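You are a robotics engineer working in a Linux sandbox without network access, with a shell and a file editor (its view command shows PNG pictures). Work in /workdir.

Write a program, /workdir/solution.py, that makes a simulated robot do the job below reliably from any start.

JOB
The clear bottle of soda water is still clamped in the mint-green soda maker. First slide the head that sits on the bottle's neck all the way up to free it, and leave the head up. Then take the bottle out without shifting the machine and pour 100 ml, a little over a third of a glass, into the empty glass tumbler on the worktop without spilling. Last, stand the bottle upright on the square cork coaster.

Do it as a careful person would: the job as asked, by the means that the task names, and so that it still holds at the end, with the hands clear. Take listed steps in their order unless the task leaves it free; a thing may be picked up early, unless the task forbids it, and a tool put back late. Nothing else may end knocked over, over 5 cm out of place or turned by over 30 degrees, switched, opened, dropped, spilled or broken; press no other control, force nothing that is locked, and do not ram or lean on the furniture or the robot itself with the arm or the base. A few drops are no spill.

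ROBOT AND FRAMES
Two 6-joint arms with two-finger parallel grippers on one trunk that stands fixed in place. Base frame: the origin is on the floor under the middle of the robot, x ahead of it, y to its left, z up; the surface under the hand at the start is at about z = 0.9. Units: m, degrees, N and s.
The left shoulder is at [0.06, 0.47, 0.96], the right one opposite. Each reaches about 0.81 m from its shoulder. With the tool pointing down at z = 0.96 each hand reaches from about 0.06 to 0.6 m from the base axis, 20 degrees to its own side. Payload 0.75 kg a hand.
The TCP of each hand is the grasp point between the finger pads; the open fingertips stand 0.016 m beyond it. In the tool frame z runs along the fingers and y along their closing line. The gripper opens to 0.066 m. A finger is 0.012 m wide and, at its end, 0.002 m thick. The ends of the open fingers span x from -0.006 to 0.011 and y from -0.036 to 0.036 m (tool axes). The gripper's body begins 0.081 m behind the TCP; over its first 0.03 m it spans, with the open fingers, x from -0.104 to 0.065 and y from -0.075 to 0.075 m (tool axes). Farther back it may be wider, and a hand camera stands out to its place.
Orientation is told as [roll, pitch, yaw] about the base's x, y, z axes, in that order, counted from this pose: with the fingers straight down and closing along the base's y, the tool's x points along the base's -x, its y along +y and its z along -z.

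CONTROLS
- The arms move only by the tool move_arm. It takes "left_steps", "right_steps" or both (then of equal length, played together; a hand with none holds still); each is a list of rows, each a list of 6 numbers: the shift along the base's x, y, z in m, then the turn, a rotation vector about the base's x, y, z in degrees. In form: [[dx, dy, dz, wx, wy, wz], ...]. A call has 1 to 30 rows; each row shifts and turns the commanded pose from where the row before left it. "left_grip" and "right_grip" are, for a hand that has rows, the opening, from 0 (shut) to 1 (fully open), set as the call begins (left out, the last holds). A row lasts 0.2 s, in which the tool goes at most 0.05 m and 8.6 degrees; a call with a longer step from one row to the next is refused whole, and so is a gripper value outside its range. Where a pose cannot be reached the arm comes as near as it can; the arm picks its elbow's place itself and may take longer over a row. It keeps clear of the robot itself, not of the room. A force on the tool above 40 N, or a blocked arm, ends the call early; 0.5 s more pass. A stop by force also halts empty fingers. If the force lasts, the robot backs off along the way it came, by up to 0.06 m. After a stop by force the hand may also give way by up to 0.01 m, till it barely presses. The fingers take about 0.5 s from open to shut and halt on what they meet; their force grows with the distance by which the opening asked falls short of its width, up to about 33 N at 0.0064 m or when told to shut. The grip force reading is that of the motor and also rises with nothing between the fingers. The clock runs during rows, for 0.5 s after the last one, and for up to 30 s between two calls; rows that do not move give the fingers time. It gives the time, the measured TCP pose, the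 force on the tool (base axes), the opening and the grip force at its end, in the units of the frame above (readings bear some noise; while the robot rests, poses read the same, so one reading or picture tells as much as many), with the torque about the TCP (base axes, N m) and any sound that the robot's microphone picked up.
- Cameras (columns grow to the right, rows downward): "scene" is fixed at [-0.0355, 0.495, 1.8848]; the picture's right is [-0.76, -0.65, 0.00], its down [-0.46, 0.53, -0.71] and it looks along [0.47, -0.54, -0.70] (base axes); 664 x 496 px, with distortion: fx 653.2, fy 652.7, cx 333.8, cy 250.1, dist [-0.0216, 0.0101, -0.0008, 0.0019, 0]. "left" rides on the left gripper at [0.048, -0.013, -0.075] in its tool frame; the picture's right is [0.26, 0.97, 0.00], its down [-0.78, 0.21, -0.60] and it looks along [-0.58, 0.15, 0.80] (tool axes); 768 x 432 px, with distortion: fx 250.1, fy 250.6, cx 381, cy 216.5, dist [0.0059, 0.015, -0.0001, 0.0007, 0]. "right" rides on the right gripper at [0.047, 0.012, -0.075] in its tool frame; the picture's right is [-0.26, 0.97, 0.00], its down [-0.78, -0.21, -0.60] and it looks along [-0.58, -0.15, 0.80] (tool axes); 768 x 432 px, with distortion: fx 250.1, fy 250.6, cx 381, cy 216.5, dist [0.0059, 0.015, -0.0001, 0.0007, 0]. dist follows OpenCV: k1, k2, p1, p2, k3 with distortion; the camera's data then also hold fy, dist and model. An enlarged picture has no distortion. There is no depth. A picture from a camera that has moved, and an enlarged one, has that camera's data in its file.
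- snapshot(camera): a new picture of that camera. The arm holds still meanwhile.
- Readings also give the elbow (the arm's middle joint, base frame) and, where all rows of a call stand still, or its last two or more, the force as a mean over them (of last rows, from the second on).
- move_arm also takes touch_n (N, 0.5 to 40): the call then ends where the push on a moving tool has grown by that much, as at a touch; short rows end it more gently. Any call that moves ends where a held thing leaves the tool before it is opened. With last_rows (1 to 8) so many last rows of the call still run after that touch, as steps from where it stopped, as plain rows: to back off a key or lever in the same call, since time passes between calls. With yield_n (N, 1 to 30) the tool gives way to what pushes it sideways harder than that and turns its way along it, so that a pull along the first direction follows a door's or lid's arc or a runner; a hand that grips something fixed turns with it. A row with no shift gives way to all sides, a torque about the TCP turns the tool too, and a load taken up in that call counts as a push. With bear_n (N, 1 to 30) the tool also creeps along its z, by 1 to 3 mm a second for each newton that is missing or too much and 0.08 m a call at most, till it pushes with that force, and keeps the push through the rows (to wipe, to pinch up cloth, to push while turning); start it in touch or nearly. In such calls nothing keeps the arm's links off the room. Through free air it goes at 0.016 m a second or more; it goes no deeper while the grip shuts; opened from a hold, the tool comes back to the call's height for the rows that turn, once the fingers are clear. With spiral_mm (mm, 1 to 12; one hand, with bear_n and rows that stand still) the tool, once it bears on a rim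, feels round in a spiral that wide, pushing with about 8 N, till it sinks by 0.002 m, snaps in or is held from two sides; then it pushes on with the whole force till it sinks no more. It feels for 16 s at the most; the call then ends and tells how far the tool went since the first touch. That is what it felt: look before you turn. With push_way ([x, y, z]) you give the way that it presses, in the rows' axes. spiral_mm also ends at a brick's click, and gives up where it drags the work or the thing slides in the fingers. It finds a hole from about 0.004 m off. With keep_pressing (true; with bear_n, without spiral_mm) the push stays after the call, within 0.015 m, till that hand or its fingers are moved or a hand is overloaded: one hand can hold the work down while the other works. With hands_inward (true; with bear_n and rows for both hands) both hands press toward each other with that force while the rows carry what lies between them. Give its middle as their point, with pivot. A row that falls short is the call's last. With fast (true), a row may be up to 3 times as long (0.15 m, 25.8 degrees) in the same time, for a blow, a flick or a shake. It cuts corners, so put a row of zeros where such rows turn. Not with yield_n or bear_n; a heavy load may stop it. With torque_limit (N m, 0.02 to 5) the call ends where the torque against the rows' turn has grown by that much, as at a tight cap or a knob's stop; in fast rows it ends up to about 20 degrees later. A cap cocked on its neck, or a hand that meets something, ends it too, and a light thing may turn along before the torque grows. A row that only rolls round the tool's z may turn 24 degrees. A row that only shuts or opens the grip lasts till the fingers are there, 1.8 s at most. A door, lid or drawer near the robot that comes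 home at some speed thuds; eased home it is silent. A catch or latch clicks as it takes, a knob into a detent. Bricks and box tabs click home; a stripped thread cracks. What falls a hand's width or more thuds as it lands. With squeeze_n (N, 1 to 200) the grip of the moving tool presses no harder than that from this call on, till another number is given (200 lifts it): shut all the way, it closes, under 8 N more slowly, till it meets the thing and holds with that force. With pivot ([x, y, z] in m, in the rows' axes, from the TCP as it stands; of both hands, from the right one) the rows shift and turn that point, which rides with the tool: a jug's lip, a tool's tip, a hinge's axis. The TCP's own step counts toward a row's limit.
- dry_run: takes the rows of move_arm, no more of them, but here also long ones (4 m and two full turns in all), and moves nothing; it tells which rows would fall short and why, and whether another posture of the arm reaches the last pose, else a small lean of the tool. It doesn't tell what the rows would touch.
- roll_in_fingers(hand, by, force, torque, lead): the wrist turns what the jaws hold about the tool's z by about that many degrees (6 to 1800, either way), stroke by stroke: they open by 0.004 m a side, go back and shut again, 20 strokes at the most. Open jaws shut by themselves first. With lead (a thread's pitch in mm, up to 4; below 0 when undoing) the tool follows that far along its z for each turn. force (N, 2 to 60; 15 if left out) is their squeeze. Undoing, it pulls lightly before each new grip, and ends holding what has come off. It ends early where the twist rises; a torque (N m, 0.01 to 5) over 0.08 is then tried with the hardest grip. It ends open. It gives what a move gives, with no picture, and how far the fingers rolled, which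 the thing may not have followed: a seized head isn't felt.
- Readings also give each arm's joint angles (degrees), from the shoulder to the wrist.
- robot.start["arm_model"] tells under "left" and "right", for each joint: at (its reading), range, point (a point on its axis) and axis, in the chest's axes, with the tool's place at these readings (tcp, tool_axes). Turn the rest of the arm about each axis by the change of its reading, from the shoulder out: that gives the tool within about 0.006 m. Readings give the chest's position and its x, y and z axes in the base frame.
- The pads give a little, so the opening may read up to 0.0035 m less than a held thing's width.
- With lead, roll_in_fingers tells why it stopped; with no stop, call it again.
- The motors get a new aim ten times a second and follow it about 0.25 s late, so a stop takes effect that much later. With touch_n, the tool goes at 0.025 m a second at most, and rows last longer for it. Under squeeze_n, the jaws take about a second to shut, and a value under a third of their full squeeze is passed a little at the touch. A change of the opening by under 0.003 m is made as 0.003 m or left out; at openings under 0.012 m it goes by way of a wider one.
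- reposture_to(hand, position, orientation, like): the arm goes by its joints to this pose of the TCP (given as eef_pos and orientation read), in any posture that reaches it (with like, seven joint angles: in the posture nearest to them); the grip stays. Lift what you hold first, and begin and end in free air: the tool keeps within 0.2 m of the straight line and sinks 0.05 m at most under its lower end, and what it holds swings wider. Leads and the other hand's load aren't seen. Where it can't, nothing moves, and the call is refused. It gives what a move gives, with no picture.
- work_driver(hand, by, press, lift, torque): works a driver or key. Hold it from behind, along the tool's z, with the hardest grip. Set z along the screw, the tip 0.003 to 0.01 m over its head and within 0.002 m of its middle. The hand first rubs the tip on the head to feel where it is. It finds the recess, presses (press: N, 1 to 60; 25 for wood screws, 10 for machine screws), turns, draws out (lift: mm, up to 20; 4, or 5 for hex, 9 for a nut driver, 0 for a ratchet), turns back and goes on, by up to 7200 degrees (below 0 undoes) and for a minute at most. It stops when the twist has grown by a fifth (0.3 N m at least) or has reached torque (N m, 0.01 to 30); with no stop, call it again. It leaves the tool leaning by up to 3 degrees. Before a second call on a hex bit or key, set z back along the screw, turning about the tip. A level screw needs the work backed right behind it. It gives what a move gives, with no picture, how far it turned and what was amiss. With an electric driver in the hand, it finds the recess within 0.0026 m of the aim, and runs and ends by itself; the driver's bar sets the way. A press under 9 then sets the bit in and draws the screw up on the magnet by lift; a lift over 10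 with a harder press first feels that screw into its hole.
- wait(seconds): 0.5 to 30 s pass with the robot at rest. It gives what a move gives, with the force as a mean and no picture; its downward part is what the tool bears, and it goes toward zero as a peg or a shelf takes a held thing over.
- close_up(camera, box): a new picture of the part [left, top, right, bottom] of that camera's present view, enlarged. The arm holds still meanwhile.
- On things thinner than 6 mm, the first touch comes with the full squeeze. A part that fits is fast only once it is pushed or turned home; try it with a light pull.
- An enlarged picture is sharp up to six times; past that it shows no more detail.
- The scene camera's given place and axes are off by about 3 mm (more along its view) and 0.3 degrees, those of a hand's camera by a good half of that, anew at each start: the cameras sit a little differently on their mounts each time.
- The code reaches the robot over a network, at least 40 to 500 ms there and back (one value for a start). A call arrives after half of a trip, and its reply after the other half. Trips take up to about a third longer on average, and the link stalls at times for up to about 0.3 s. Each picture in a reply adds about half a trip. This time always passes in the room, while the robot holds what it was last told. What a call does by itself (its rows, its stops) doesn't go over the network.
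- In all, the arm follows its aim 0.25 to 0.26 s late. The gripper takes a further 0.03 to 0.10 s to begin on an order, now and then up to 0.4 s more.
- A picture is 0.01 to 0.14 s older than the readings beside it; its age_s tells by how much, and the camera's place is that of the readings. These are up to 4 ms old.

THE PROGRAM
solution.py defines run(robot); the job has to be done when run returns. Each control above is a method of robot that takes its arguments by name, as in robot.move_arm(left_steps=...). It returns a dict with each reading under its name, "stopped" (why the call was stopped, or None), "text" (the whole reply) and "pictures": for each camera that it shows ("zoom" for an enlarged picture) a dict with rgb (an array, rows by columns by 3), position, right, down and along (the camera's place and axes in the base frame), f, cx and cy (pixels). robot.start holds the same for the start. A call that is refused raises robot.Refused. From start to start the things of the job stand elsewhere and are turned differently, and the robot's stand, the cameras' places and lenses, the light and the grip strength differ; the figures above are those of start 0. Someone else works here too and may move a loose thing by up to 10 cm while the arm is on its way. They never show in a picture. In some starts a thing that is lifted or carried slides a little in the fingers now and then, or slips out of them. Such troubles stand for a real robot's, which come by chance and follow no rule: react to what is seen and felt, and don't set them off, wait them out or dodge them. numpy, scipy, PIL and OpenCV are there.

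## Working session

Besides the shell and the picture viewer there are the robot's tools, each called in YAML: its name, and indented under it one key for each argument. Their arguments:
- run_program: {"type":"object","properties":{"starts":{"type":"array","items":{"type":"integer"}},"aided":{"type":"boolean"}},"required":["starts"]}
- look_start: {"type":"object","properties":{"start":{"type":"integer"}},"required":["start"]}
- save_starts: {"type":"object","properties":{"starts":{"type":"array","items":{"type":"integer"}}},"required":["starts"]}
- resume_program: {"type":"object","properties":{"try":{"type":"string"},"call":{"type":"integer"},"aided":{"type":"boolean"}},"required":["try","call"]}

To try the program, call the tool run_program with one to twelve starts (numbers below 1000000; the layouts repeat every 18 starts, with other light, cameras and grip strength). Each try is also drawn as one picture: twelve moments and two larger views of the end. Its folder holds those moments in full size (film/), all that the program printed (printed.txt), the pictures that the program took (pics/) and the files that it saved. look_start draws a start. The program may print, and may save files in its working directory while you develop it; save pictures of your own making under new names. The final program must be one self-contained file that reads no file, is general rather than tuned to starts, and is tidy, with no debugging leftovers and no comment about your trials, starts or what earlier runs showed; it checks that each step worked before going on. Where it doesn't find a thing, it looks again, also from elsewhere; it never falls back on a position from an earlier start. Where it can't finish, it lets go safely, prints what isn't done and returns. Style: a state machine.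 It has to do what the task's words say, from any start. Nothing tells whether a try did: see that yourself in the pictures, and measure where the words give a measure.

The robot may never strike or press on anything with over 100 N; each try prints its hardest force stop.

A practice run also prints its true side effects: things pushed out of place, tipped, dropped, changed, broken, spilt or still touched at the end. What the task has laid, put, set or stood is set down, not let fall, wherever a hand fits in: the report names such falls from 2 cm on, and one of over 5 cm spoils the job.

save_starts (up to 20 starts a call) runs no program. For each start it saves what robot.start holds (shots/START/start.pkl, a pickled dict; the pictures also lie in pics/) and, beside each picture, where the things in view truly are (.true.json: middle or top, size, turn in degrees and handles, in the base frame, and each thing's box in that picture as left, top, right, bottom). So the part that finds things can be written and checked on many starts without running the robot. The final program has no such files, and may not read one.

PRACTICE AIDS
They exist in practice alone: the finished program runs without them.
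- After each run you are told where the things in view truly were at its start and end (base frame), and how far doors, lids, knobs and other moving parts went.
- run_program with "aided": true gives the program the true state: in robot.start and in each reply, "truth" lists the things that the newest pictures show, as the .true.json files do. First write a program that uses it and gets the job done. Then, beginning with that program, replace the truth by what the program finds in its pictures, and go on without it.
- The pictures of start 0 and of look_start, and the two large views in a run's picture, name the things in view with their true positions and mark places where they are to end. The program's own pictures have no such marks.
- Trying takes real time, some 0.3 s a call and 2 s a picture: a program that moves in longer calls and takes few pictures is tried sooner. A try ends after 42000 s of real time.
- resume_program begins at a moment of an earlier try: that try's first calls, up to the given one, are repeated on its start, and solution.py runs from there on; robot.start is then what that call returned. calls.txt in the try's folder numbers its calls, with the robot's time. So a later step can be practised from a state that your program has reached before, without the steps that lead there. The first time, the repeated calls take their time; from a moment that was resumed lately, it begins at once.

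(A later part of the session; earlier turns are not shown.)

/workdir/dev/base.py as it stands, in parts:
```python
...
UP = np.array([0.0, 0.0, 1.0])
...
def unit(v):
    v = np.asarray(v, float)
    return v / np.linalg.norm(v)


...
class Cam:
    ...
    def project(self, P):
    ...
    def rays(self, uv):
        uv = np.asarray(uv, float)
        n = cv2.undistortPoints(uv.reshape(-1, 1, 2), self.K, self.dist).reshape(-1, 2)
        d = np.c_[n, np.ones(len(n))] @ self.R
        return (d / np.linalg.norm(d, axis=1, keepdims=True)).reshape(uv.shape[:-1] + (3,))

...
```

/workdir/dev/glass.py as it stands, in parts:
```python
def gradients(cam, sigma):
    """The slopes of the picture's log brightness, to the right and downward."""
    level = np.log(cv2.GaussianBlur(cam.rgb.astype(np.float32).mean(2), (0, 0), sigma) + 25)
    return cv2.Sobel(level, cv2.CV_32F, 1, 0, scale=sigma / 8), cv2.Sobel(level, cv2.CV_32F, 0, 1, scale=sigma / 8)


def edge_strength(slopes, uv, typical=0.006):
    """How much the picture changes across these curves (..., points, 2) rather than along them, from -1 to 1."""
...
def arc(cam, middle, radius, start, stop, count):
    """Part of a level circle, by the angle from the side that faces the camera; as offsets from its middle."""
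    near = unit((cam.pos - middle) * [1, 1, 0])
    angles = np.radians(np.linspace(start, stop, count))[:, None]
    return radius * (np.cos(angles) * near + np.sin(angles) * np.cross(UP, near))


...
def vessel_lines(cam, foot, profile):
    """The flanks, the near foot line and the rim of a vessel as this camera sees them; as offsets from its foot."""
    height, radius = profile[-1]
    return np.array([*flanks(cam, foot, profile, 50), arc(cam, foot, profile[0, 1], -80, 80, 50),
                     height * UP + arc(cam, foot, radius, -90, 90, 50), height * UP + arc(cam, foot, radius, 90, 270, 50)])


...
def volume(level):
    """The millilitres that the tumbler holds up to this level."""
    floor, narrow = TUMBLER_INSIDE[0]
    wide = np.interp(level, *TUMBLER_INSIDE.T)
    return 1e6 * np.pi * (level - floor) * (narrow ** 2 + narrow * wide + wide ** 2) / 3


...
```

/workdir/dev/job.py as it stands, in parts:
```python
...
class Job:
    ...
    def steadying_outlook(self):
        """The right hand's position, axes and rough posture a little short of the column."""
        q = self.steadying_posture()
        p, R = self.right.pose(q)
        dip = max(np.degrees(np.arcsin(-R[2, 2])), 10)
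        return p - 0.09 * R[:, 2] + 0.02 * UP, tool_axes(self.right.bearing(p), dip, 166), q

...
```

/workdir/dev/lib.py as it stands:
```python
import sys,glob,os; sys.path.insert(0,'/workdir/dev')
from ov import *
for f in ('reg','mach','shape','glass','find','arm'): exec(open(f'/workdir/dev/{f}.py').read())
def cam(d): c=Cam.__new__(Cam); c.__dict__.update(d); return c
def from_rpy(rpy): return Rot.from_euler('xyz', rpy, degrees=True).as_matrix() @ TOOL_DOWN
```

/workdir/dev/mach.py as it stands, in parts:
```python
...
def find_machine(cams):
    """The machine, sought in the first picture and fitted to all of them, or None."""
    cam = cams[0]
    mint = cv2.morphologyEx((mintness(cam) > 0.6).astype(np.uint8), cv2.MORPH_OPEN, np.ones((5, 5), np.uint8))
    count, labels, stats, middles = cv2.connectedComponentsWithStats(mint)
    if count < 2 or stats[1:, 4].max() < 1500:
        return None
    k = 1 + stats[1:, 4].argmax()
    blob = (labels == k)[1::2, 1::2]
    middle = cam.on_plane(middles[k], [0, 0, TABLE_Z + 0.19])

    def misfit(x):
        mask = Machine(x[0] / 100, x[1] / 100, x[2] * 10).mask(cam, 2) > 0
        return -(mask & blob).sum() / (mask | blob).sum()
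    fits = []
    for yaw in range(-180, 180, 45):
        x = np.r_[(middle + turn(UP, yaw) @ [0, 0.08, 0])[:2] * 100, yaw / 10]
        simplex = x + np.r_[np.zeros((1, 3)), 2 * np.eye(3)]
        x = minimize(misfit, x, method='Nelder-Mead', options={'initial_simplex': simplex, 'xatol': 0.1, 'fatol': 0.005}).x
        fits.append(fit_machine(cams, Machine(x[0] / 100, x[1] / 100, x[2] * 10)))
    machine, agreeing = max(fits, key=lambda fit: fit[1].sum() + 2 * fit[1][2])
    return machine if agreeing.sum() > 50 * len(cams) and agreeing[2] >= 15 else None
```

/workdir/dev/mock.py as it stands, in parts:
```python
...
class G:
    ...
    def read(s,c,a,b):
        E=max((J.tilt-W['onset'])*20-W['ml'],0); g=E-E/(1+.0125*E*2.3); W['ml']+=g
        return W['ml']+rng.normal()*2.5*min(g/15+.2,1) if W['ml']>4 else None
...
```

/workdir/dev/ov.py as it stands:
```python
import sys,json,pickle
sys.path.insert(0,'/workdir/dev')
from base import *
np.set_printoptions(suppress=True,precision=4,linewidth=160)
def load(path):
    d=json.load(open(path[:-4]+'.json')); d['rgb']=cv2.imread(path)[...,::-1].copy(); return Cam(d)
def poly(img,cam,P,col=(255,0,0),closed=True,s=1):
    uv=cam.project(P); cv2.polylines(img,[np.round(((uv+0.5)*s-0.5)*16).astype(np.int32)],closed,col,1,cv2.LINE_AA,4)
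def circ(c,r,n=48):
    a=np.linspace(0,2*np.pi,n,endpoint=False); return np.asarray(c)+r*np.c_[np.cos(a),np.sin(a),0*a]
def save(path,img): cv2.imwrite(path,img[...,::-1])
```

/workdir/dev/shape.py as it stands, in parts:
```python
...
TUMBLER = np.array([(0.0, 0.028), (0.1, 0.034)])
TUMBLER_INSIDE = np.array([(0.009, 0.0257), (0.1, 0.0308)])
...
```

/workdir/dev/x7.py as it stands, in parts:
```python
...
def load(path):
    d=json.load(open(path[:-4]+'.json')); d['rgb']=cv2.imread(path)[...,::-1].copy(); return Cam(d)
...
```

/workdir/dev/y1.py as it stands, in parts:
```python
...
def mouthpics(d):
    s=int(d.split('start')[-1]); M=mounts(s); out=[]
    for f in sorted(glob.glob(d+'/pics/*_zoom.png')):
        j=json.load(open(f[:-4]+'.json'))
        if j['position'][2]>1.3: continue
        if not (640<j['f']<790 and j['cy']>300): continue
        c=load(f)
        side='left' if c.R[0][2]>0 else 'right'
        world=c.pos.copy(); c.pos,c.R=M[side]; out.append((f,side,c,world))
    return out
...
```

run_program:
  starts: [2012,2013,2014,2015,2016,2017,2018,2019,2020,2021,2022,2023]

```text
start 2012: the program ran to its end; ended at 242 s after 131 calls; force stops 0; side effects: none; picture: runs/040_start2012/film.png
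truly, at the start (base frame, m): soda maker head middle [0.561, 0.2, 1.139], slid to 0.055 (shut 0.0, open 0.055); soda bottle middle [0.561, 0.215, 1.01], turned 90.0 degrees; tumbler middle [0.412, 0.068, 0.95], turned 95.0 degrees; cork coaster middle [0.451, -0.21, 0.902], turned 139.0 degrees; kitchen scale tare button middle [0.424, 0.305, 0.919], slid to -0.0 (shut 0.0, open 0.002); kitchen scale middle [0.51, 0.36, 0.909], turned -90.0 degrees; stand mixer beater middle [0.6, 0.75, 1.031], turned to 0.0 degrees (shut 0.0, open 180.0); sandwich press switch middle [0.579, -0.71, 0.928], turned to -7.0 degrees (shut -7.0, open 7.0); mixer bowl middle [0.6, 0.732, 1.016], turned -90.0 degrees; sandwich press plate middle [0.693, -0.6, 0.993], turned to -0.0 degrees (shut 0.0, open 100.0)
truly, at the end (base frame, m): soda maker head middle [0.562, 0.201, 1.194], slid to 0.0 (shut 0.0, open 0.055); soda bottle middle [0.452, -0.202, 0.999], turned 55.0 degrees; tumbler middle [0.412, 0.068, 0.95], turned 95.0 degrees; cork coaster middle [0.451, -0.21, 0.902], turned 139.0 degrees; kitchen scale tare button middle [0.424, 0.306, 0.919], slid to -0.0 (shut 0.0, open 0.002); soda gas button middle [0.562, 0.101, 1.234], slid to -0.0 (shut 0.0, open 0.003); kitchen scale middle [0.51, 0.361, 0.909], turned -90.0 degrees; soda maker middle [0.562, 0.166, 1.065], turned -180.0 degrees; slow cooker heat dial middle [0.593, -0.15, 0.952], turned to 210.0 degrees (shut 210.0, open 0.0); slow cooker lid middle [0.723, -0.15, 1.105], turned -90.0 degrees
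truly, parts that move: soda maker head slides from 0 (shut) to 55 (open) mm: 55 at the start, -0 to 55 on the way, 0 at the end; kitchen scale tare button slides from 0 (shut) to 2 (open) mm: -0 at the start, -0 to -0 on the way, -0 at the end; stand mixer beater turns from 0 (shut) to 180 (open) degrees: 0 at the start, 0 to 0 on the way, 0 at the end; sandwich press switch turns from -7 (shut) to 7 (open) degrees: -7 at the start, -7 to -7 on the way, -7 at the end; sandwich press plate turns from 0 (shut) to 100 (open) degrees: -0 at the start, -0 to -0 on the way, -0 at the end; soda gas button slides from 0 (shut) to 3 (open) mm: -0 at the start, -0 to -0 on the way, -0 at the end; slow cooker heat dial turns from 210 (shut) to 0 (open) degrees: 210 at the start, 210 to 210 on the way, 210 at the end; napkin drawer slides from 0 (shut) to 350 (open) mm: 0 at the start, 0 to 0 on the way, 0 at the end
Done, with 107 ml in the tumbler.

start 2013: the program ran to its end; ended at 346 s after 180 calls; force stops 0; side effects: none; picture: runs/040_start2013/film.png
truly, at the start (base frame, m): soda maker head middle [0.561, 0.15, 1.139], slid to 0.055 (shut 0.0, open 0.055); soda bottle middle [0.561, 0.165, 1.01], turned 90.0 degrees; tumbler middle [0.401, -0.006, 0.95], turned 135.0 degrees; cork coaster middle [0.407, -0.194, 0.902], turned 84.0 degrees; kitchen scale tare button middle [0.424, 0.255, 0.919], slid to -0.0 (shut 0.0, open 0.002); kitchen scale middle [0.51, 0.31, 0.909], turned -90.0 degrees; stand mixer beater middle [0.6, 0.7, 1.031], turned to 0.0 degrees (shut 0.0, open 180.0); mixer bowl middle [0.6, 0.682, 1.016], turned -90.0 degrees; stand mixer head middle [0.681, 0.7, 1.186], turned to -0.0 degrees (shut 0.0, open 50.0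); slow cooker heat dial middle [0.593, -0.2, 0.952], turned to 210.0 degrees (shut 210.0, open 0.0)
truly, at the end (base frame, m): soda maker head middle [0.561, 0.152, 1.194], slid to 0.0 (shut 0.0, open 0.055); soda bottle middle [0.412, -0.187, 0.999], turned 72.0 degrees; tumbler middle [0.401, -0.006, 0.95], turned 135.0 degrees; cork coaster middle [0.407, -0.194, 0.902], turned 84.0 degrees; kitchen scale tare button middle [0.424, 0.255, 0.919], slid to -0.0 (shut 0.0, open 0.002); kitchen scale middle [0.51, 0.311, 0.909], turned -90.0 degrees; soda gas button middle [0.562, 0.051, 1.234], slid to -0.0 (shut 0.0, open 0.003); slow cooker heat dial middle [0.593, -0.2, 0.952], turned to 210.0 degrees (shut 210.0, open 0.0); soda maker middle [0.561, 0.116, 1.065], turned -180.0 degrees; slow cooker lid middle [0.723, -0.2, 1.105], turned -90.0 degrees
truly, parts that move: soda maker head slides from 0 (shut) to 55 (open) mm: 55 at the start, -0 to 55 on the way, 0 at the end; kitchen scale tare button slides from 0 (shut) to 2 (open) mm: -0 at the start, -0 to -0 on the way, -0 at the end; stand mixer beater turns from 0 (shut) to 180 (open) degrees: 0 at the start, 0 to 0 on the way, 0 at the end; stand mixer head turns from 0 (shut) to 50 (open) degrees: -0 at the start, -0 to -0 on the way, -0 at the end; slow cooker heat dial turns from 210 (shut) to 0 (open) degrees: 210 at the start, 210 to 210 on the way, 210 at the end; soda gas button slides from 0 (shut) to 3 (open) mm: -0 at the start, -0 to -0 on the way, -0 at the end; napkin drawer slides from 0 (shut) to 350 (open) mm: 0 at the start, 0 to 0 on the way, 0 at the end
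pick_up: the right arm was stopped: stopped in row 8 (right hand): the held thing left the tool; the commanded pose is now the measured one
Done, with 105 ml in the tumbler.

start 2014: the program ran to its end; ended at 280 s after 147 calls; force stops 0; side effects: none; picture: runs/040_start2014/film.png
truly, at the start (base frame, m): soda maker head middle [0.561, 0.15, 1.139], slid to 0.055 (shut 0.0, open 0.055); soda bottle middle [0.561, 0.165, 1.01], turned 90.0 degrees; tumbler middle [0.443, 0.007, 0.95], turned -106.0 degrees; cork coaster middle [0.513, -0.292, 0.902], turned -167.0 degrees; kitchen scale middle [0.51, 0.31, 0.909], turned -90.0 degrees; stand mixer beater middle [0.6, 0.7, 1.031], turned to 0.0 degrees (shut 0.0, open 180.0); mixer bowl middle [0.6, 0.682, 1.016], turned -90.0 degrees; stand mixer head middle [0.681, 0.7, 1.186], turned to -0.0 degrees (shut 0.0, open 50.0); slow cooker heat dial middle [0.593, -0.2, 0.952], turned to 210.0 degrees (shut 210.0, open 0.0)
truly, at the end (base frame, m): soda maker head middle [0.561, 0.151, 1.194], slid to 0.0 (shut 0.0, open 0.055); soda bottle middle [0.515, -0.288, 0.999], turned 50.0 degrees; tumbler middle [0.443, 0.007, 0.95], turned -106.0 degrees; cork coaster middle [0.513, -0.292, 0.902], turned -167.0 degrees; kitchen scale tare button middle [0.424, 0.256, 0.919], slid to -0.0 (shut 0.0, open 0.002); kitchen scale middle [0.51, 0.311, 0.909], turned -90.0 degrees; soda gas button middle [0.562, 0.051, 1.234], slid to -0.0 (shut 0.0, open 0.003); slow cooker heat dial middle [0.593, -0.2, 0.952], turned to 210.0 degrees (shut 210.0, open 0.0); soda maker middle [0.562, 0.116, 1.065], turned -180.0 degrees; slow cooker lid middle [0.723, -0.2, 1.105], turned -90.0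 degrees
truly, parts that move: soda maker head slides from 0 (shut) to 55 (open) mm: 55 at the start, -0 to 55 on the way, 0 at the end; stand mixer beater turns from 0 (shut) to 180 (open) degrees: 0 at the start, 0 to 0 on the way, 0 at the end; stand mixer head turns from 0 (shut) to 50 (open) degrees: -0 at the start, -0 to -0 on the way, -0 at the end; slow cooker heat dial turns from 210 (shut) to 0 (open) degrees: 210 at the start, 210 to 210 on the way, 210 at the end; soda gas button slides from 0 (shut) to 3 (open) mm: -0 at the start, -0 to -0 on the way, -0 at the end; kitchen scale tare button slides from 0 (shut) to 2 (open) mm: -0 at the start, -0 to -0 on the way, -0 at the end; napkin drawer slides from 0 (shut) to 350 (open) mm: 0 at the start, 0 to 0 on the way, 0 at the end; sandwich press plate turns from 0 (shut) to 100 (open) degrees: -0 at the start, -0 to -0 on the way, -0 at the end
Done, with 100 ml in the tumbler.

start 2015: the program ran to its end; ended at 258 s after 140 calls; force stops 0; side effects: none; picture: runs/040_start2015/film.png
truly, at the start (base frame, m): soda maker head middle [0.511, 0.15, 1.139], slid to 0.055 (shut 0.0, open 0.055); soda bottle middle [0.511, 0.165, 1.01], turned 90.0 degrees; tumbler middle [0.444, -0.067, 0.95], turned -105.0 degrees; cork coaster middle [0.385, -0.319, 0.902], turned -139.0 degrees; kitchen scale tare button middle [0.374, 0.255, 0.919], slid to -0.0 (shut 0.0, open 0.002); kitchen scale middle [0.46, 0.31, 0.909], turned -90.0 degrees; stand mixer beater middle [0.55, 0.7, 1.031], turned to 0.0 degrees (shut 0.0, open 180.0); mixer bowl middle [0.55, 0.682, 1.016], turned -90.0 degrees; stand mixer head middle [0.631, 0.7, 1.186], turned to -0.0 degrees (shut 0.0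, open 50.0); slow cooker heat dial middle [0.543, -0.2, 0.952], turned to 210.0 degrees (shut 210.0, open 0.0); sandwich press plate middle [0.643, -0.65, 0.993], turned to -0.0 degrees (shut 0.0, open 100.0)
truly, at the end (base frame, m): soda maker head middle [0.512, 0.152, 1.194], slid to 0.0 (shut 0.0, open 0.055); soda bottle middle [0.382, -0.317, 0.999], turned 46.0 degrees; tumbler middle [0.444, -0.067, 0.95], turned -105.0 degrees; cork coaster middle [0.385, -0.319, 0.902], turned -138.0 degrees; kitchen scale tare button middle [0.374, 0.256, 0.919], slid to -0.0 (shut 0.0, open 0.002); kitchen scale middle [0.46, 0.312, 0.909], turned -90.0 degrees; soda gas button middle [0.512, 0.052, 1.234], slid to -0.0 (shut 0.0, open 0.003); slow cooker heat dial middle [0.543, -0.2, 0.952], turned to 210.0 degrees (shut 210.0, open 0.0); soda maker middle [0.512, 0.117, 1.065], turned -180.0 degrees; slow cooker lid middle [0.673, -0.2, 1.105], turned -90.0 degrees; slow cooker middle [0.673, -0.2, 0.99], turned -90.0 degrees
truly, parts that move: soda maker head slides from 0 (shut) to 55 (open) mm: 55 at the start, -0 to 55 on the way, 0 at the end; kitchen scale tare button slides from 0 (shut) to 2 (open) mm: -0 at the start, -0 to -0 on the way, -0 at the end; stand mixer beater turns from 0 (shut) to 180 (open) degrees: 0 at the start, 0 to 0 on the way, 0 at the end; stand mixer head turns from 0 (shut) to 50 (open) degrees: -0 at the start, -0 to -0 on the way, -0 at the end; slow cooker heat dial turns from 210 (shut) to 0 (open) degrees: 210 at the start, 210 to 210 on the way, 210 at the end; sandwich press plate turns from 0 (shut) to 100 (open) degrees: -0 at the start, -0 to -0 on the way, -0 at the end; soda gas button slides from 0 (shut) to 3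 (open) mm: -0 at the start, -0 to -0 on the way, -0 at the end; napkin drawer slides from 0 (shut) to 350 (open) mm: 0 at the start, 0 to 0 on the way, 0 at the end
Done, with 102 ml in the tumbler.

start 2016: the program ran to its end; ended at 255 s after 136 calls; force stops 0; side effects: none; picture: runs/040_start2016/film.png
truly, at the start (base frame, m): soda maker head middle [0.511, 0.15, 1.139], slid to 0.055 (shut 0.0, open 0.055); soda bottle middle [0.511, 0.165, 1.01], turned 90.0 degrees; tumbler middle [0.472, -0.082, 0.95], turned -30.0 degrees; cork coaster middle [0.47, -0.357, 0.902], turned 23.0 degrees; kitchen scale tare button middle [0.374, 0.255, 0.919], slid to -0.0 (shut 0.0, open 0.002); kitchen scale middle [0.46, 0.31, 0.909], turned -90.0 degrees; stand mixer beater middle [0.55, 0.7, 1.031], turned to 0.0 degrees (shut 0.0, open 180.0); mixer bowl middle [0.55, 0.682, 1.016], turned -90.0 degrees; stand mixer head middle [0.631, 0.7, 1.186], turned to -0.0 degrees (shut 0.0, open 50.0); slow cooker heat dial middle [0.543, -0.2, 0.952], turned to 210.0 degrees (shut 210.0, open 0.0); sandwich press plate middle [0.643, -0.65, 0.993], turned to -0.0 degrees (shut 0.0, open 100.0)
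truly, at the end (base frame, m): soda maker head middle [0.512, 0.151, 1.194], slid to 0.0 (shut 0.0, open 0.055); soda bottle middle [0.467, -0.35, 0.999], turned 35.0 degrees; tumbler middle [0.472, -0.082, 0.95], turned -30.0 degrees; cork coaster middle [0.47, -0.357, 0.902], turned 23.0 degrees; kitchen scale tare button middle [0.374, 0.255, 0.919], slid to -0.0 (shut 0.0, open 0.002); kitchen scale middle [0.46, 0.311, 0.909], turned -90.0 degrees; soda gas button middle [0.512, 0.051, 1.234], slid to -0.0 (shut 0.0, open 0.003); soda maker middle [0.512, 0.116, 1.065], turned -180.0 degrees; slow cooker heat dial middle [0.543, -0.2, 0.952], turned to 210.0 degrees (shut 210.0, open 0.0); slow cooker lid middle [0.673, -0.2, 1.105], turned -90.0 degrees; slow cooker middle [0.673, -0.2, 0.99], turned -90.0 degrees
truly, parts that move: soda maker head slides from 0 (shut) to 55 (open) mm: 55 at the start, -0 to 55 on the way, 0 at the end; kitchen scale tare button slides from 0 (shut) to 2 (open) mm: -0 at the start, -0 to -0 on the way, -0 at the end; stand mixer beater turns from 0 (shut) to 180 (open) degrees: 0 at the start, 0 to 0 on the way, 0 at the end; stand mixer head turns from 0 (shut) to 50 (open) degrees: -0 at the start, -0 to -0 on the way, -0 at the end; slow cooker heat dial turns from 210 (shut) to 0 (open) degrees: 210 at the start, 210 to 210 on the way, 210 at the end; sandwich press plate turns from 0 (shut) to 100 (open) degrees: -0 at the start, -0 to -0 on the way, -0 at the end; soda gas button slides from 0 (shut) to 3 (open) mm: -0 at the start, -0 to -0 on the way, -0 at the end; napkin drawer slides from 0 (shut) to 350 (open) mm: 0 at the start, 0 to 0 on the way, 0 at the end
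Done, with 99 ml in the tumbler.

start 2017: the program ran to its end; ended at 258 s after 142 calls; force stops 0; side effects: none; picture: runs/040_start2017/film.png
truly, at the start (base frame, m): soda maker head middle [0.511, 0.25, 1.139], slid to 0.055 (shut 0.0, open 0.055); soda bottle middle [0.511, 0.265, 1.01], turned 90.0 degrees; tumbler middle [0.343, 0.12, 0.95], turned -27.0 degrees; cork coaster middle [0.454, -0.231, 0.902], turned -60.0 degrees; kitchen scale tare button middle [0.374, 0.355, 0.919], slid to -0.0 (shut 0.0, open 0.002); kitchen scale middle [0.46, 0.41, 0.909], turned -90.0 degrees; sandwich press switch middle [0.529, -0.66, 0.928], turned to -7.0 degrees (shut -7.0, open 7.0); sandwich press plate middle [0.643, -0.55, 0.993], turned to -0.0 degrees (shut 0.0, open 100.0); soda gas button middle [0.511, 0.15, 1.234], slid to -0.0 (shut 0.0, open 0.003); soda maker middle [0.511, 0.215, 1.065], turned -180.0 degrees; sandwich press middle [0.666, -0.55, 0.934], turned -90.0 degrees; stand mixer beater middle [0.55, 0.8, 1.031], turned to 0.0 degrees (shut 0.0, open 180.0); mixer bowl middle [0.55, 0.782, 1.016], turned -90.0 degrees
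truly, at the end (base frame, m): soda maker head middle [0.512, 0.251, 1.194], slid to 0.0001 (shut 0.0, open 0.055); soda bottle middle [0.452, -0.228, 0.999], turned 42.0 degrees; tumbler middle [0.343, 0.12, 0.95], turned -27.0 degrees; cork coaster middle [0.454, -0.231, 0.902], turned -60.0 degrees; soda gas button middle [0.512, 0.15, 1.234], slid to -0.0 (shut 0.0, open 0.003); soda maker middle [0.512, 0.215, 1.065], turned -180.0 degrees; kitchen scale middle [0.46, 0.41, 0.909], turned -90.0 degrees; slow cooker heat dial middle [0.543, -0.1, 0.952], turned to 210.0 degrees (shut 210.0, open 0.0); slow cooker lid middle [0.673, -0.1, 1.105], turned -90.0 degrees; sandwich press plate middle [0.643, -0.55, 0.993], turned to -0.0 degrees (shut 0.0, open 100.0)
truly, parts that move: soda maker head slides from 0 (shut) to 55 (open) mm: 55 at the start, -0 to 55 on the way, 0.1 at the end; kitchen scale tare button slides from 0 (shut) to 2 (open) mm: -0 at the start, -0 to -0 on the way, -0 at the end; sandwich press switch turns from -7 (shut) to 7 (open) degrees: -7 at the start, -7 to -7 on the way, -7 at the end; sandwich press plate turns from 0 (shut) to 100 (open) degrees: -0 at the start, -0 to -0 on the way, -0 at the end; soda gas button slides from 0 (shut) to 3 (open) mm: -0 at the start, -0 to -0 on the way, -0 at the end; stand mixer beater turns from 0 (shut) to 180 (open) degrees: 0 at the start, 0 to 0 on the way, 0 at the end; slow cooker heat dial turns from 210 (shut) to 0 (open) degrees: 210 at the start, 210 to 210 on the way, 210 at the end; napkin drawer slides from 0 (shut) to 350 (open) mm: 0 at the start, 0 to 0 on the way, 0 at the end
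Done, with 98 ml in the tumbler.

start 2018: the program ran to its end; ended at 279 s after 153 calls; force stops 0; side effects: none; picture: runs/040_start2018/film.png
truly, at the start (base frame, m): soda maker head middle [0.511, 0.25, 1.139], slid to 0.055 (shut 0.0, open 0.055); soda bottle middle [0.511, 0.265, 1.01], turned 90.0 degrees; tumbler middle [0.428, 0.03, 0.95], turned -2.0 degrees; cork coaster middle [0.389, -0.271, 0.902], turned 58.0 degrees; kitchen scale tare button middle [0.374, 0.355, 0.919], slid to -0.0 (shut 0.0, open 0.002); kitchen scale middle [0.46, 0.41, 0.909], turned -90.0 degrees; sandwich press plate middle [0.643, -0.55, 0.993], turned to -0.0 degrees (shut 0.0, open 100.0); soda gas button middle [0.511, 0.15, 1.234], slid to -0.0 (shut 0.0, open 0.003); soda maker middle [0.511, 0.215, 1.065], turned -180.0 degrees; stand mixer beater middle [0.55, 0.8, 1.031], turned to 0.0 degrees (shut 0.0, open 180.0); mixer bowl middle [0.55, 0.782, 1.016], turned -90.0 degrees; sandwich press middle [0.666, -0.55, 0.934], turned -90.0 degrees
truly, at the end (base frame, m): soda maker head middle [0.512, 0.251, 1.194], slid to 0.0001 (shut 0.0, open 0.055); soda bottle middle [0.382, -0.265, 0.999], turned 41.0 degrees; tumbler middle [0.428, 0.03, 0.95], turned -2.0 degrees; cork coaster middle [0.389, -0.271, 0.902], turned 57.0 degrees; kitchen scale tare button middle [0.374, 0.356, 0.919], slid to -0.0 (shut 0.0, open 0.002); soda gas button middle [0.512, 0.151, 1.234], slid to -0.0 (shut 0.0, open 0.003); soda maker middle [0.512, 0.216, 1.065], turned -180.0 degrees; kitchen scale middle [0.46, 0.411, 0.909], turned -90.0 degrees; slow cooker heat dial middle [0.543, -0.1, 0.952], turned to 210.0 degrees (shut 210.0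, open 0.0); slow cooker lid middle [0.673, -0.1, 1.105], turned -90.0 degrees; sandwich press plate middle [0.643, -0.55, 0.993], turned to -0.0 degrees (shut 0.0, open 100.0)
truly, parts that move: soda maker head slides from 0 (shut) to 55 (open) mm: 55 at the start, -0 to 55 on the way, 0.1 at the end; kitchen scale tare button slides from 0 (shut) to 2 (open) mm: -0 at the start, -0 to -0 on the way, -0 at the end; sandwich press plate turns from 0 (shut) to 100 (open) degrees: -0 at the start, -0 to -0 on the way, -0 at the end; soda gas button slides from 0 (shut) to 3 (open) mm: -0 at the start, -0 to -0 on the way, -0 at the end; stand mixer beater turns from 0 (shut) to 180 (open) degrees: 0 at the start, 0 to 0 on the way, 0 at the end; slow cooker heat dial turns from 210 (shut) to 0 (open) degrees: 210 at the start, 210 to 210 on the way, 210 at the end; napkin drawer slides from 0 (shut) to 350 (open) mm: 0 at the start, 0 to 0 on the way, 0 at the end; whisk drawer slides from 0 (shut) to 350 (open) mm: 0 at the start, 0 to 0 on the way, 0 at the end
Done, with 100 ml in the tumbler.

start 2019: the program ran to its end; ended at 265 s after 143 calls; force stops 0; side effects: none; picture: runs/040_start2019/film.png
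truly, at the start (base frame, m): soda maker head middle [0.561, 0.25, 1.139], slid to 0.055 (shut 0.0, open 0.055); soda bottle middle [0.561, 0.265, 1.01], turned 90.0 degrees; tumbler middle [0.494, 0.017, 0.95], turned -110.0 degrees; cork coaster middle [0.467, -0.098, 0.902], turned -108.0 degrees; kitchen scale middle [0.51, 0.41, 0.909], turned -90.0 degrees; sandwich press switch middle [0.579, -0.66, 0.928], turned to -7.0 degrees (shut -7.0, open 7.0); soda gas button middle [0.561, 0.15, 1.234], slid to -0.0 (shut 0.0, open 0.003); soda maker middle [0.561, 0.215, 1.065], turned -180.0 degrees; sandwich press plate middle [0.693, -0.55, 0.993], turned to -0.0 degrees (shut 0.0, open 100.0)
truly, at the end (base frame, m): soda maker head middle [0.562, 0.251, 1.194], slid to 0.0 (shut 0.0, open 0.055); soda bottle middle [0.466, -0.094, 0.999], turned 60.0 degrees; tumbler middle [0.494, 0.017, 0.95], turned -110.0 degrees; cork coaster middle [0.467, -0.098, 0.902], turned -108.0 degrees; kitchen scale tare button middle [0.424, 0.356, 0.919], slid to -0.0 (shut 0.0, open 0.002); soda gas button middle [0.562, 0.151, 1.234], slid to -0.0 (shut 0.0, open 0.003); soda maker middle [0.562, 0.216, 1.065], turned -180.0 degrees; kitchen scale middle [0.51, 0.411, 0.909], turned -90.0 degrees; slow cooker heat dial middle [0.593, -0.1, 0.952], turned to 210.0 degrees (shut 210.0, open 0.0)
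truly, parts that move: soda maker head slides from 0 (shut) to 55 (open) mm: 55 at the start, -0 to 55 on the way, 0 at the end; sandwich press switch turns from -7 (shut) to 7 (open) degrees: -7 at the start, -7 to -7 on the way, -7 at the end; soda gas button slides from 0 (shut) to 3 (open) mm: -0 at the start, -0 to -0 on the way, -0 at the end; sandwich press plate turns from 0 (shut) to 100 (open) degrees: -0 at the start, -0 to -0 on the way, -0 at the end; kitchen scale tare button slides from 0 (shut) to 2 (open) mm: -0 at the start, -0 to -0 on the way, -0 at the end; slow cooker heat dial turns from 210 (shut) to 0 (open) degrees: 210 at the start, 210 to 210 on the way, 210 at the end; napkin drawer slides from 0 (shut) to 350 (open) mm: 0 at the start, 0 to 0 on the way, 0 at the end
Done, with 96 ml in the tumbler.

start 2020: the program ran to its end; ended at 267 s after 138 calls; force stops 0; side effects: none; picture: runs/040_start2020/film.png
truly, at the start (base frame, m): soda maker head middle [0.511, 0.15, 1.139], slid to 0.055 (shut 0.0, open 0.055); soda bottle middle [0.511, 0.165, 1.01], turned 90.0 degrees; tumbler middle [0.467, -0.088, 0.95], turned -101.0 degrees; cork coaster middle [0.447, -0.219, 0.902], turned 129.0 degrees; kitchen scale tare button middle [0.374, 0.255, 0.919], slid to -0.0 (shut 0.0, open 0.002); kitchen scale middle [0.46, 0.31, 0.909], turned -90.0 degrees; stand mixer beater middle [0.55, 0.7, 1.031], turned to 0.0 degrees (shut 0.0, open 180.0); mixer bowl middle [0.55, 0.682, 1.016], turned -90.0 degrees; stand mixer head middle [0.631, 0.7, 1.186], turned to -0.0 degrees (shut 0.0, open 50.0); slow cooker heat dial middle [0.543, -0.2, 0.952], turned to 210.0 degrees (shut 210.0, open 0.0); sandwich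 press plate middle [0.643, -0.65, 0.993], turned to -0.0 degrees (shut 0.0, open 100.0)
truly, at the end (base frame, m): soda maker head middle [0.512, 0.153, 1.194], slid to 0.0 (shut 0.0, open 0.055); soda bottle middle [0.446, -0.215, 0.999], turned 51.0 degrees; tumbler middle [0.467, -0.088, 0.95], turned -101.0 degrees; cork coaster middle [0.447, -0.219, 0.902], turned 129.0 degrees; kitchen scale middle [0.46, 0.312, 0.909], turned -89.0 degrees; soda gas button middle [0.514, 0.053, 1.234], slid to -0.0 (shut 0.0, open 0.003); slow cooker heat dial middle [0.543, -0.2, 0.952], turned to 210.0 degrees (shut 210.0, open 0.0); soda maker middle [0.512, 0.118, 1.065], turned -179.0 degrees; slow cooker lid middle [0.673, -0.2, 1.105], turned -90.0 degrees; slow cooker middle [0.673, -0.2, 0.99], turned -90.0 degrees
truly, parts that move: soda maker head slides from 0 (shut) to 55 (open) mm: 55 at the start, -0 to 55 on the way, 0 at the end; kitchen scale tare button slides from 0 (shut) to 2 (open) mm: -0 at the start, -0 to -0 on the way, -0 at the end; stand mixer beater turns from 0 (shut) to 180 (open) degrees: 0 at the start, 0 to 0 on the way, 0 at the end; stand mixer head turns from 0 (shut) to 50 (open) degrees: -0 at the start, -0 to -0 on the way, -0 at the end; slow cooker heat dial turns from 210 (shut) to 0 (open) degrees: 210 at the start, 210 to 210 on the way, 210 at the end; sandwich press plate turns from 0 (shut) to 100 (open) degrees: -0 at the start, -0 to -0 on the way, -0 at the end; soda gas button slides from 0 (shut) to 3 (open) mm: -0 at the start, -0 to -0 on the way, -0 at the end; napkin drawer slides from 0 (shut) to 350 (open) mm: 0 at the start, 0 to 0 on the way, 0 at the end
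Done, with 96 ml in the tumbler.

start 2021: the program ran to its end; ended at 316 s after 155 calls; force stops 0; side effects: none; picture: runs/040_start2021/film.png
truly, at the start (base frame, m): soda maker head middle [0.511, 0.15, 1.139], slid to 0.055 (shut 0.0, open 0.055); soda bottle middle [0.511, 0.165, 1.01], turned 90.0 degrees; tumbler middle [0.38, 0.014, 0.95], turned 108.0 degrees; cork coaster middle [0.355, -0.21, 0.902], turned 174.0 degrees; kitchen scale tare button middle [0.374, 0.255, 0.919], slid to -0.0 (shut 0.0, open 0.002); kitchen scale middle [0.46, 0.31, 0.909], turned -90.0 degrees; stand mixer beater middle [0.55, 0.7, 1.031], turned to 0.0 degrees (shut 0.0, open 180.0); mixer bowl middle [0.55, 0.682, 1.016], turned -90.0 degrees; stand mixer head middle [0.631, 0.7, 1.186], turned to -0.0 degrees (shut 0.0, open 50.0); slow cooker heat dial middle [0.543, -0.2, 0.952], turned to 210.0 degrees (shut 210.0, open 0.0); sandwich press plate middle [0.643, -0.65, 0.993], turned to -0.0 degrees (shut 0.0, open 100.0)
truly, at the end (base frame, m): soda maker head middle [0.511, 0.151, 1.194], slid to 0.0001 (shut 0.0, open 0.055); soda bottle middle [0.355, -0.209, 0.999], turned 64.0 degrees; tumbler middle [0.38, 0.014, 0.95], turned 108.0 degrees; cork coaster middle [0.355, -0.21, 0.902], turned 174.0 degrees; kitchen scale tare button middle [0.374, 0.255, 0.919], slid to -0.0 (shut 0.0, open 0.002); kitchen scale middle [0.46, 0.31, 0.909], turned -90.0 degrees; soda gas button middle [0.511, 0.05, 1.234], slid to -0.0 (shut 0.0, open 0.003); slow cooker heat dial middle [0.543, -0.2, 0.952], turned to 210.0 degrees (shut 210.0, open 0.0); soda maker middle [0.511, 0.115, 1.065], turned -180.0 degrees; slow cooker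 lid middle [0.673, -0.2, 1.105], turned -90.0 degrees; slow cooker middle [0.673, -0.2, 0.99], turned -90.0 degrees
truly, parts that move: soda maker head slides from 0 (shut) to 55 (open) mm: 55 at the start, -0 to 55 on the way, 0.1 at the end; kitchen scale tare button slides from 0 (shut) to 2 (open) mm: -0 at the start, -0 to -0 on the way, -0 at the end; stand mixer beater turns from 0 (shut) to 180 (open) degrees: 0 at the start, 0 to 0 on the way, 0 at the end; stand mixer head turns from 0 (shut) to 50 (open) degrees: -0 at the start, -0 to -0 on the way, -0 at the end; slow cooker heat dial turns from 210 (shut) to 0 (open) degrees: 210 at the start, 210 to 210 on the way, 210 at the end; sandwich press plate turns from 0 (shut) to 100 (open) degrees: -0 at the start, -0 to -0 on the way, -0 at the end; soda gas button slides from 0 (shut) to 3 (open) mm: -0 at the start, -0 to -0 on the way, -0 at the end; napkin drawer slides from 0 (shut) to 350 (open) mm: 0 at the start, 0 to 0 on the way, 0 at the end
Done, with 105 ml in the tumbler.

start 2022: the program ran to its end; ended at 312 s after 179 calls; force stops 0; side effects: none; picture: runs/040_start2022/film.png
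truly, at the start (base frame, m): soda maker head middle [0.561, 0.25, 1.139], slid to 0.055 (shut 0.0, open 0.055); soda bottle middle [0.561, 0.265, 1.01], turned 90.0 degrees; tumbler middle [0.431, 0.015, 0.95], turned -2.0 degrees; cork coaster middle [0.486, -0.134, 0.902], turned 55.0 degrees; kitchen scale tare button middle [0.424, 0.355, 0.919], slid to -0.0 (shut 0.0, open 0.002); kitchen scale middle [0.51, 0.41, 0.909], turned -90.0 degrees; sandwich press switch middle [0.579, -0.66, 0.928], turned to -7.0 degrees (shut -7.0, open 7.0); soda gas button middle [0.561, 0.15, 1.234], slid to -0.0 (shut 0.0, open 0.003); soda maker middle [0.561, 0.215, 1.065], turned -180.0 degrees; sandwich press plate middle [0.693, -0.55, 0.993], turned to -0.0 degrees (shut 0.0, open 100.0)
truly, at the end (base frame, m): soda maker head middle [0.561, 0.252, 1.194], slid to 0.0001 (shut 0.0, open 0.055); soda bottle middle [0.49, -0.132, 0.999], turned 52.0 degrees; tumbler middle [0.431, 0.015, 0.95], turned -2.0 degrees; cork coaster middle [0.486, -0.134, 0.902], turned 55.0 degrees; kitchen scale tare button middle [0.424, 0.356, 0.919], slid to -0.0 (shut 0.0, open 0.002); soda gas button middle [0.562, 0.152, 1.234], slid to -0.0 (shut 0.0, open 0.003); soda maker middle [0.562, 0.217, 1.065], turned -180.0 degrees; kitchen scale middle [0.51, 0.411, 0.909], turned -90.0 degrees; slow cooker heat dial middle [0.593, -0.1, 0.952], turned to 210.0 degrees (shut 210.0, open 0.0)
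truly, parts that move: soda maker head slides from 0 (shut) to 55 (open) mm: 55 at the start, -0 to 55 on the way, 0.1 at the end; kitchen scale tare button slides from 0 (shut) to 2 (open) mm: -0 at the start, -0 to -0 on the way, -0 at the end; sandwich press switch turns from -7 (shut) to 7 (open) degrees: -7 at the start, -7 to -7 on the way, -7 at the end; soda gas button slides from 0 (shut) to 3 (open) mm: -0 at the start, -0 to -0 on the way, -0 at the end; sandwich press plate turns from 0 (shut) to 100 (open) degrees: -0 at the start, -0 to -0 on the way, -0 at the end; slow cooker heat dial turns from 210 (shut) to 0 (open) degrees: 210 at the start, 210 to 210 on the way, 210 at the end; napkin drawer slides from 0 (shut) to 350 (open) mm: 0 at the start, 0 to 0 on the way, 0 at the end; whisk drawer slides from 0 (shut) to 350 (open) mm: 0 at the start, 0 to 0 on the way, 0 at the end
take_out: the left arm was stopped: stopped in row 4 (left hand): the held thing left the tool; the commanded pose is now the measured one
Done, with 99 ml in the tumbler.

start 2023: the program ran to its end; ended at 279 s after 137 calls; force stops 0; side effects: none; picture: runs/040_start2023/film.png
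truly, at the start (base frame, m): soda maker head middle [0.561, 0.25, 1.139], slid to 0.055 (shut 0.0, open 0.055); soda bottle middle [0.561, 0.265, 1.01], turned 90.0 degrees; tumbler middle [0.517, -0.046, 0.95], turned -148.0 degrees; cork coaster middle [0.476, -0.201, 0.902], turned -36.0 degrees; kitchen scale middle [0.51, 0.41, 0.909], turned -90.0 degrees; sandwich press switch middle [0.579, -0.66, 0.928], turned to -7.0 degrees (shut -7.0, open 7.0); soda gas button middle [0.561, 0.15, 1.234], slid to -0.0 (shut 0.0, open 0.003); soda maker middle [0.561, 0.215, 1.065], turned -180.0 degrees; sandwich press plate middle [0.693, -0.55, 0.993], turned to -0.0 degrees (shut 0.0, open 100.0)
truly, at the end (base frame, m): soda maker head middle [0.561, 0.253, 1.194], slid to 0.0 (shut 0.0, open 0.055); soda bottle middle [0.477, -0.196, 0.999], turned 55.0 degrees; tumbler middle [0.517, -0.046, 0.95], turned -148.0 degrees; cork coaster middle [0.476, -0.201, 0.902], turned -36.0 degrees; soda gas button middle [0.562, 0.152, 1.234], slid to -0.0 (shut 0.0, open 0.003); soda maker middle [0.562, 0.217, 1.065], turned -179.0 degrees; kitchen scale middle [0.51, 0.412, 0.909], turned -89.0 degrees; slow cooker heat dial middle [0.593, -0.1, 0.952], turned to 210.0 degrees (shut 210.0, open 0.0)
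truly, parts that move: soda maker head slides from 0 (shut) to 55 (open) mm: 55 at the start, -0 to 55 on the way, 0 at the end; sandwich press switch turns from -7 (shut) to 7 (open) degrees: -7 at the start, -7 to -7 on the way, -7 at the end; soda gas button slides from 0 (shut) to 3 (open) mm: -0 at the start, -0 to -0 on the way, -0 at the end; sandwich press plate turns from 0 (shut) to 100 (open) degrees: -0 at the start, -0 to -0 on the way, -0 at the end; slow cooker heat dial turns from 210 (shut) to 0 (open) degrees: 210 at the start, 210 to 210 on the way, 210 at the end; kitchen scale tare button slides from 0 (shut) to 2 (open) mm: -0 at the start, -0 to -0 on the way, -0 at the end; napkin drawer slides from 0 (shut) to 350 (open) mm: 0 at the start, 0 to 0 on the way, 0 at the end; slow cooker wall switch turns from 0 (shut) to 18 (open) degrees: 18 at the start, 18 to 18 on the way, 18 at the end
Done, with 95 ml in the tumbler.
```

```bash
cd /workdir; cmp solution.py dev/sol_040.py && cmp solution.py runs/040_start2012/solution.py && echo same; ls runs/040_start2012 runs/040_start2012/film; ls runs/040_start2012/pics | tail -30 | tr '\n' ' '; cat dev/mont.py; cat dev/w2.py
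```

```text
same
runs/040_start2012:
calls.txt
film
film.png
pics
printed.txt
solution.py

runs/040_start2012/film:
00_0s.png
01_14s.png
02_38s.png
03_49s.png
04_69s.png
05_86s.png
06_106s.png
07_129s.png
08_157s.png
09_174s.png
10_206s.png
11_242s.png
127_zoom.json 127_zoom.png 129_zoom.json 129_zoom.png 131_zoom.json 131_zoom.png 133_zoom.json 133_zoom.png 136_zoom.json 136_zoom.png 138_zoom.json 138_zoom.png 140_zoom.json 140_zoom.png 142_zoom.json 142_zoom.png 147_zoom.json 147_zoom.png 149_zoom.json 149_zoom.png 150_zoom.json 150_zoom.png 157_zoom.json 157_zoom.png 158_right.json 158_right.png 159_zoom.json 159_zoom.png 160_right.json 160_right.png import sys,glob
from PIL import Image
out,cols,scale=sys.argv[1],int(sys.argv[2]),float(sys.argv[3])
fs=[f for a in sys.argv[4:] for f in sorted(glob.glob(a))]
ims=[Image.open(f).convert('RGB') for f in fs]
ims=[i.resize((int(i.width*scale),int(i.height*scale)),Image.LANCZOS) for i in ims]
w,h=max(i.width for i in ims),max(i.height for i in ims)
W=Image.new('RGB',(w*cols,h*((len(ims)+cols-1)//cols)))
for j,i in enumerate(ims): W.paste(i,(w*(j%cols),h*(j//cols)))
W.save(out); print(len(fs),W.size)
exec(open('/workdir/dev/lib.py').read())
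import pickle,re
def note(*a): pass
def pourpics(d):
    g=sorted(glob.glob(d+'/gauge_*.pkl'))[-1]; n,v,T=pickle.load(open(g,'rb'))
    G=Gauge.__new__(Gauge); G.__dict__.update(v)
    cs=[]
    for f in sorted(glob.glob(d+'/pics/*zoom*.png')):
        c=load(f)
        if np.linalg.norm(c.pos-T)<0.45 and np.linalg.norm(c.pos-T)>0.25: cs.append(c)
    ref=max(cs,key=lambda c:sum(np.linalg.norm(c.pos-k.pos)<0.003 for k in cs))
    return G,[c for c in cs if np.linalg.norm(c.pos-ref.pos)<0.003]
if __name__=='__main__':
  rows=[]
  for d in sys.argv[1:]:
    G,cs=pourpics(d)
    ml=float(re.findall(r'at rest ([0-9.]+)',open(d+'/log.txt').read())[-1]); i=np.abs(volume(G.LEVELS)-ml).argmin()
    im=cs[-1].rgb.copy()
    for p in G.surfaces[i].reshape(-1,2)[::6]: cv2.circle(im,tuple(int(round(v)) for v in p),1,(255,0,0),-1)
    x0=int(G.outline[...,0].mean()); im=im[:,max(x0-150,0):x0+150]
    cv2.putText(im,f'{d[-2:]} {ml}',(4,16),0,0.5,(255,0,0)); rows.append(cv2.resize(im,(300,432)))
  while len(rows)%4: rows.append(rows[0]*0)
  cv2.imwrite('/workdir/w2.png',np.vstack([np.hstack(rows[i:i+4]) for i in range(0,len(rows),4)])[...,::-1])
```

View /workdir/runs/040_start2012/film.png

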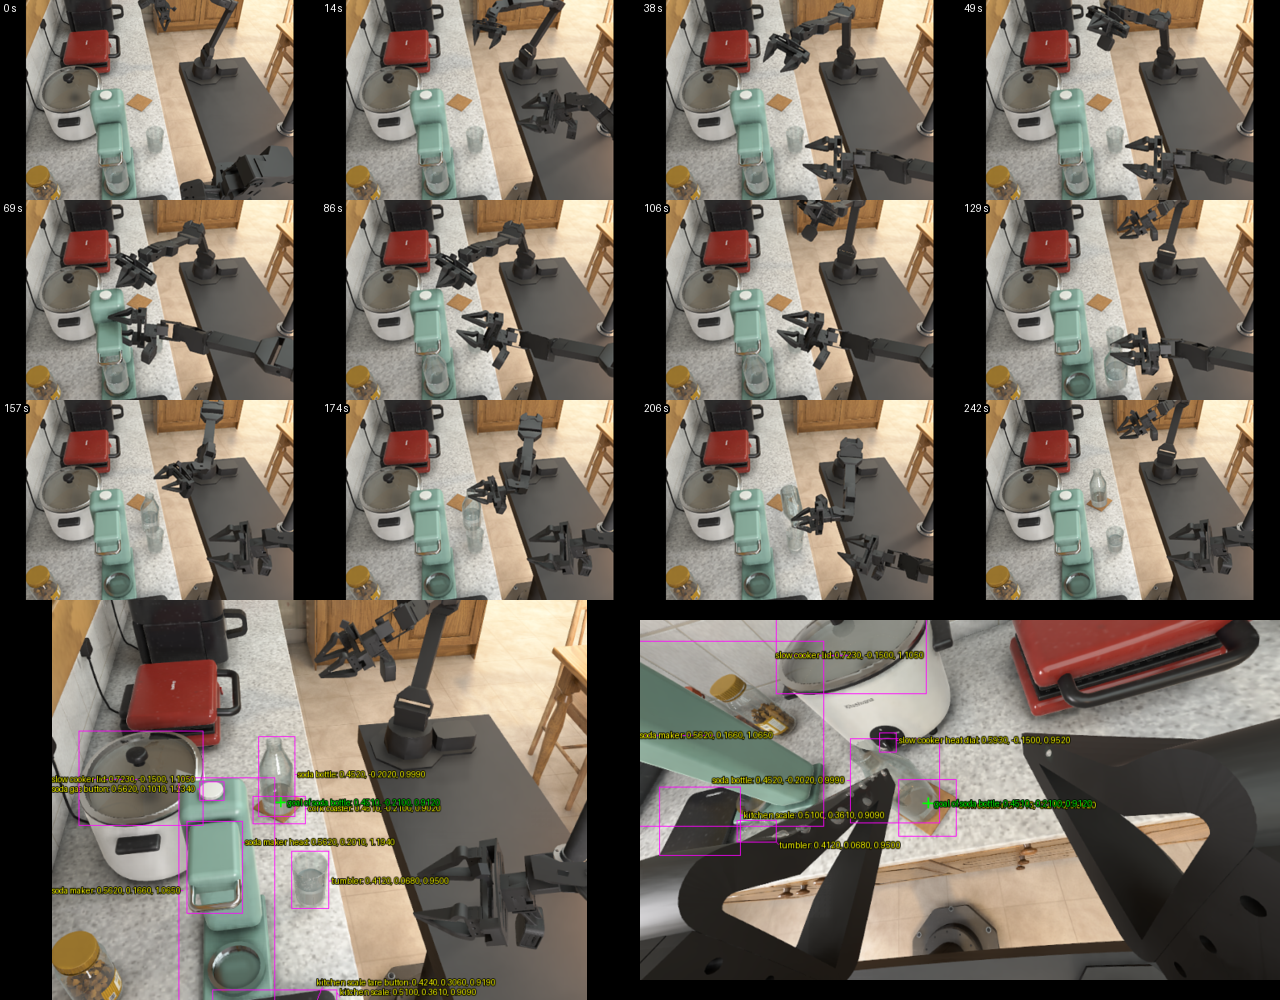

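```bash
cd /workdir && cat > dev/y5.py <<'E'
exec(open('/workdir/dev/lib.py').read())
import json
def note(*a): pass
def series(d):
    cs=[]
    for f in sorted(glob.glob(d+'/pics/*_zoom.png')):
        j=json.load(open(f[:-4]+'.json'))
        if j['position'][2]<1.15 and not (640<j['f']<790 and j['cy']>300 and False): cs.append((f,np.array(j['position'])))
    ref=max(cs,key=lambda c:sum(np.linalg.norm(c[1]-k[1])<0.002 for k in cs))
    return [f for f,p in cs if np.linalg.norm(p-ref[1])<0.002]
tiles=[]
for d in sys.argv[1:]:
    fs=series(d); c=load(fs[-1]); h,w=c.rgb.shape[:2]
    ray=c.rays(np.array([w/2,h/2.])); mid=c.pos+ray*np.hypot(0.26,0.11); foot0=mid-0.06*UP
    side=unit(np.cross(UP,ray)); B=np.array([side,np.cross(ray,side),ray])
    def parts(x):
        k=copy.copy(c); Rm=Rot.from_rotvec(np.radians(x[3]*side+x[4]*ray)).as_matrix()
        k.pos=mid+Rm@(c.pos-mid); k.R=c.R@Rm.T
        return k,foot0+x[:3]@B*1e-3
    best=None
    for sg in (3,1.5):
        sl=gradients(c,sg)
        def sc(x):
            k,f=parts(x); return -edge_strength(sl,k.project(f+vessel_lines(k,f,TUMBLER))).mean()
        if best is None:
            G=sorted((np.array(g,float) for g in itertools.product((-6,-3,0,3,6),(-6,-3,0,3,6),(-20,-10,0,10,20),(-4,0,4),(-4,0,4))),key=sc)[:6]
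        else: G=[best]
        best=min((minimize(sc,g,method='Nelder-Mead',options=dict(initial_simplex=np.vstack([g,g+np.diag([1,1,4,1.5,1.5])]),maxfev=400)) for g in G),key=lambda r:r.fun).x
    k,f=parts(best); im=np.ascontiguousarray(c.rgb.copy())
    for p in k.project(f+vessel_lines(k,f,TUMBLER)).reshape(-1,2)[::5]: cv2.circle(im,tuple(int(round(v)) for v in p),1,(0,0,255),-1)
    L=np.arange(.009,.09,.0001); V=volume(L)
    for ml,col in ((85,(255,140,0)),(100,(255,0,0)),(115,(255,140,0))):
        l=np.interp(ml,V,L); uv=k.project(f+l*UP+arc(k,f,np.interp(l,*TUMBLER_INSIDE.T),-12,12,2))
        cv2.line(im,*[tuple(int(round(v)) for v in p) for p in uv],col,1)
    x0,y0=k.project(f+0.05*UP).astype(int); im=np.pad(im,((200,200),(200,200),(0,0)))[y0+200-175:y0+200+175,x0+200-125:x0+200+125]
    im=np.ascontiguousarray(cv2.resize(im,None,fx=1.3,fy=1.3,interpolation=cv2.INTER_CUBIC))
    said=open(d+'/printed.txt').read().split('with ')[-1][:6]
    cv2.putText(im,d[-4:]+' '+said,(4,16),0,0.55,(255,0,0),2); tiles.append(im); print(d[-4:],fs[-1][-12:],best.round(1),round(-sc(best),2))
cv2.imwrite('/workdir/y5.png',np.vstack([np.hstack(tiles[i:i+4]) for i in range(0,len(tiles),4)])[...,::-1])
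E
python3 dev/y5.py runs/040_start20*
```

```text
2012 142_zoom.png [-2.6  4.2  0.1  4.2  1.4] 0.45
2013 192_zoom.png [ 2.3 -0.3 -4.1  1.  -0. ] 0.58
2014 154_zoom.png [ 2.5  0.6 21.6  0.4  3.1] 0.5
2015 146_zoom.png [ 2.7 -2.6  1.6  3.9 -3.2] 0.45
2016 141_zoom.png [ 3.8 -6.   1.8  6.3 -2.4] 0.52
2017 146_zoom.png [ 0.3  3.4  3.9  1.7 -1.3] 0.58
2018 159_zoom.png [ 1.5 -4.5  2.3 -1.9 -0.4] 0.59
2019 154_zoom.png [-0.7 -3.4  5.9 -3.7  3.9] 0.59
2020 150_zoom.png [ 2.4 -0.8  2.6 -1.  -1.1] 0.59
2021 156_zoom.png [ 6.1 -0.8 25.4  3.6  4.1] 0.46
2022 188_zoom.png [ 3.9 -3.5 -2.9  1.3 -0.6] 0.57
2023 151_zoom.png [ 2.4 -3.  -0.2 -0.8 -5.1] 0.39
```

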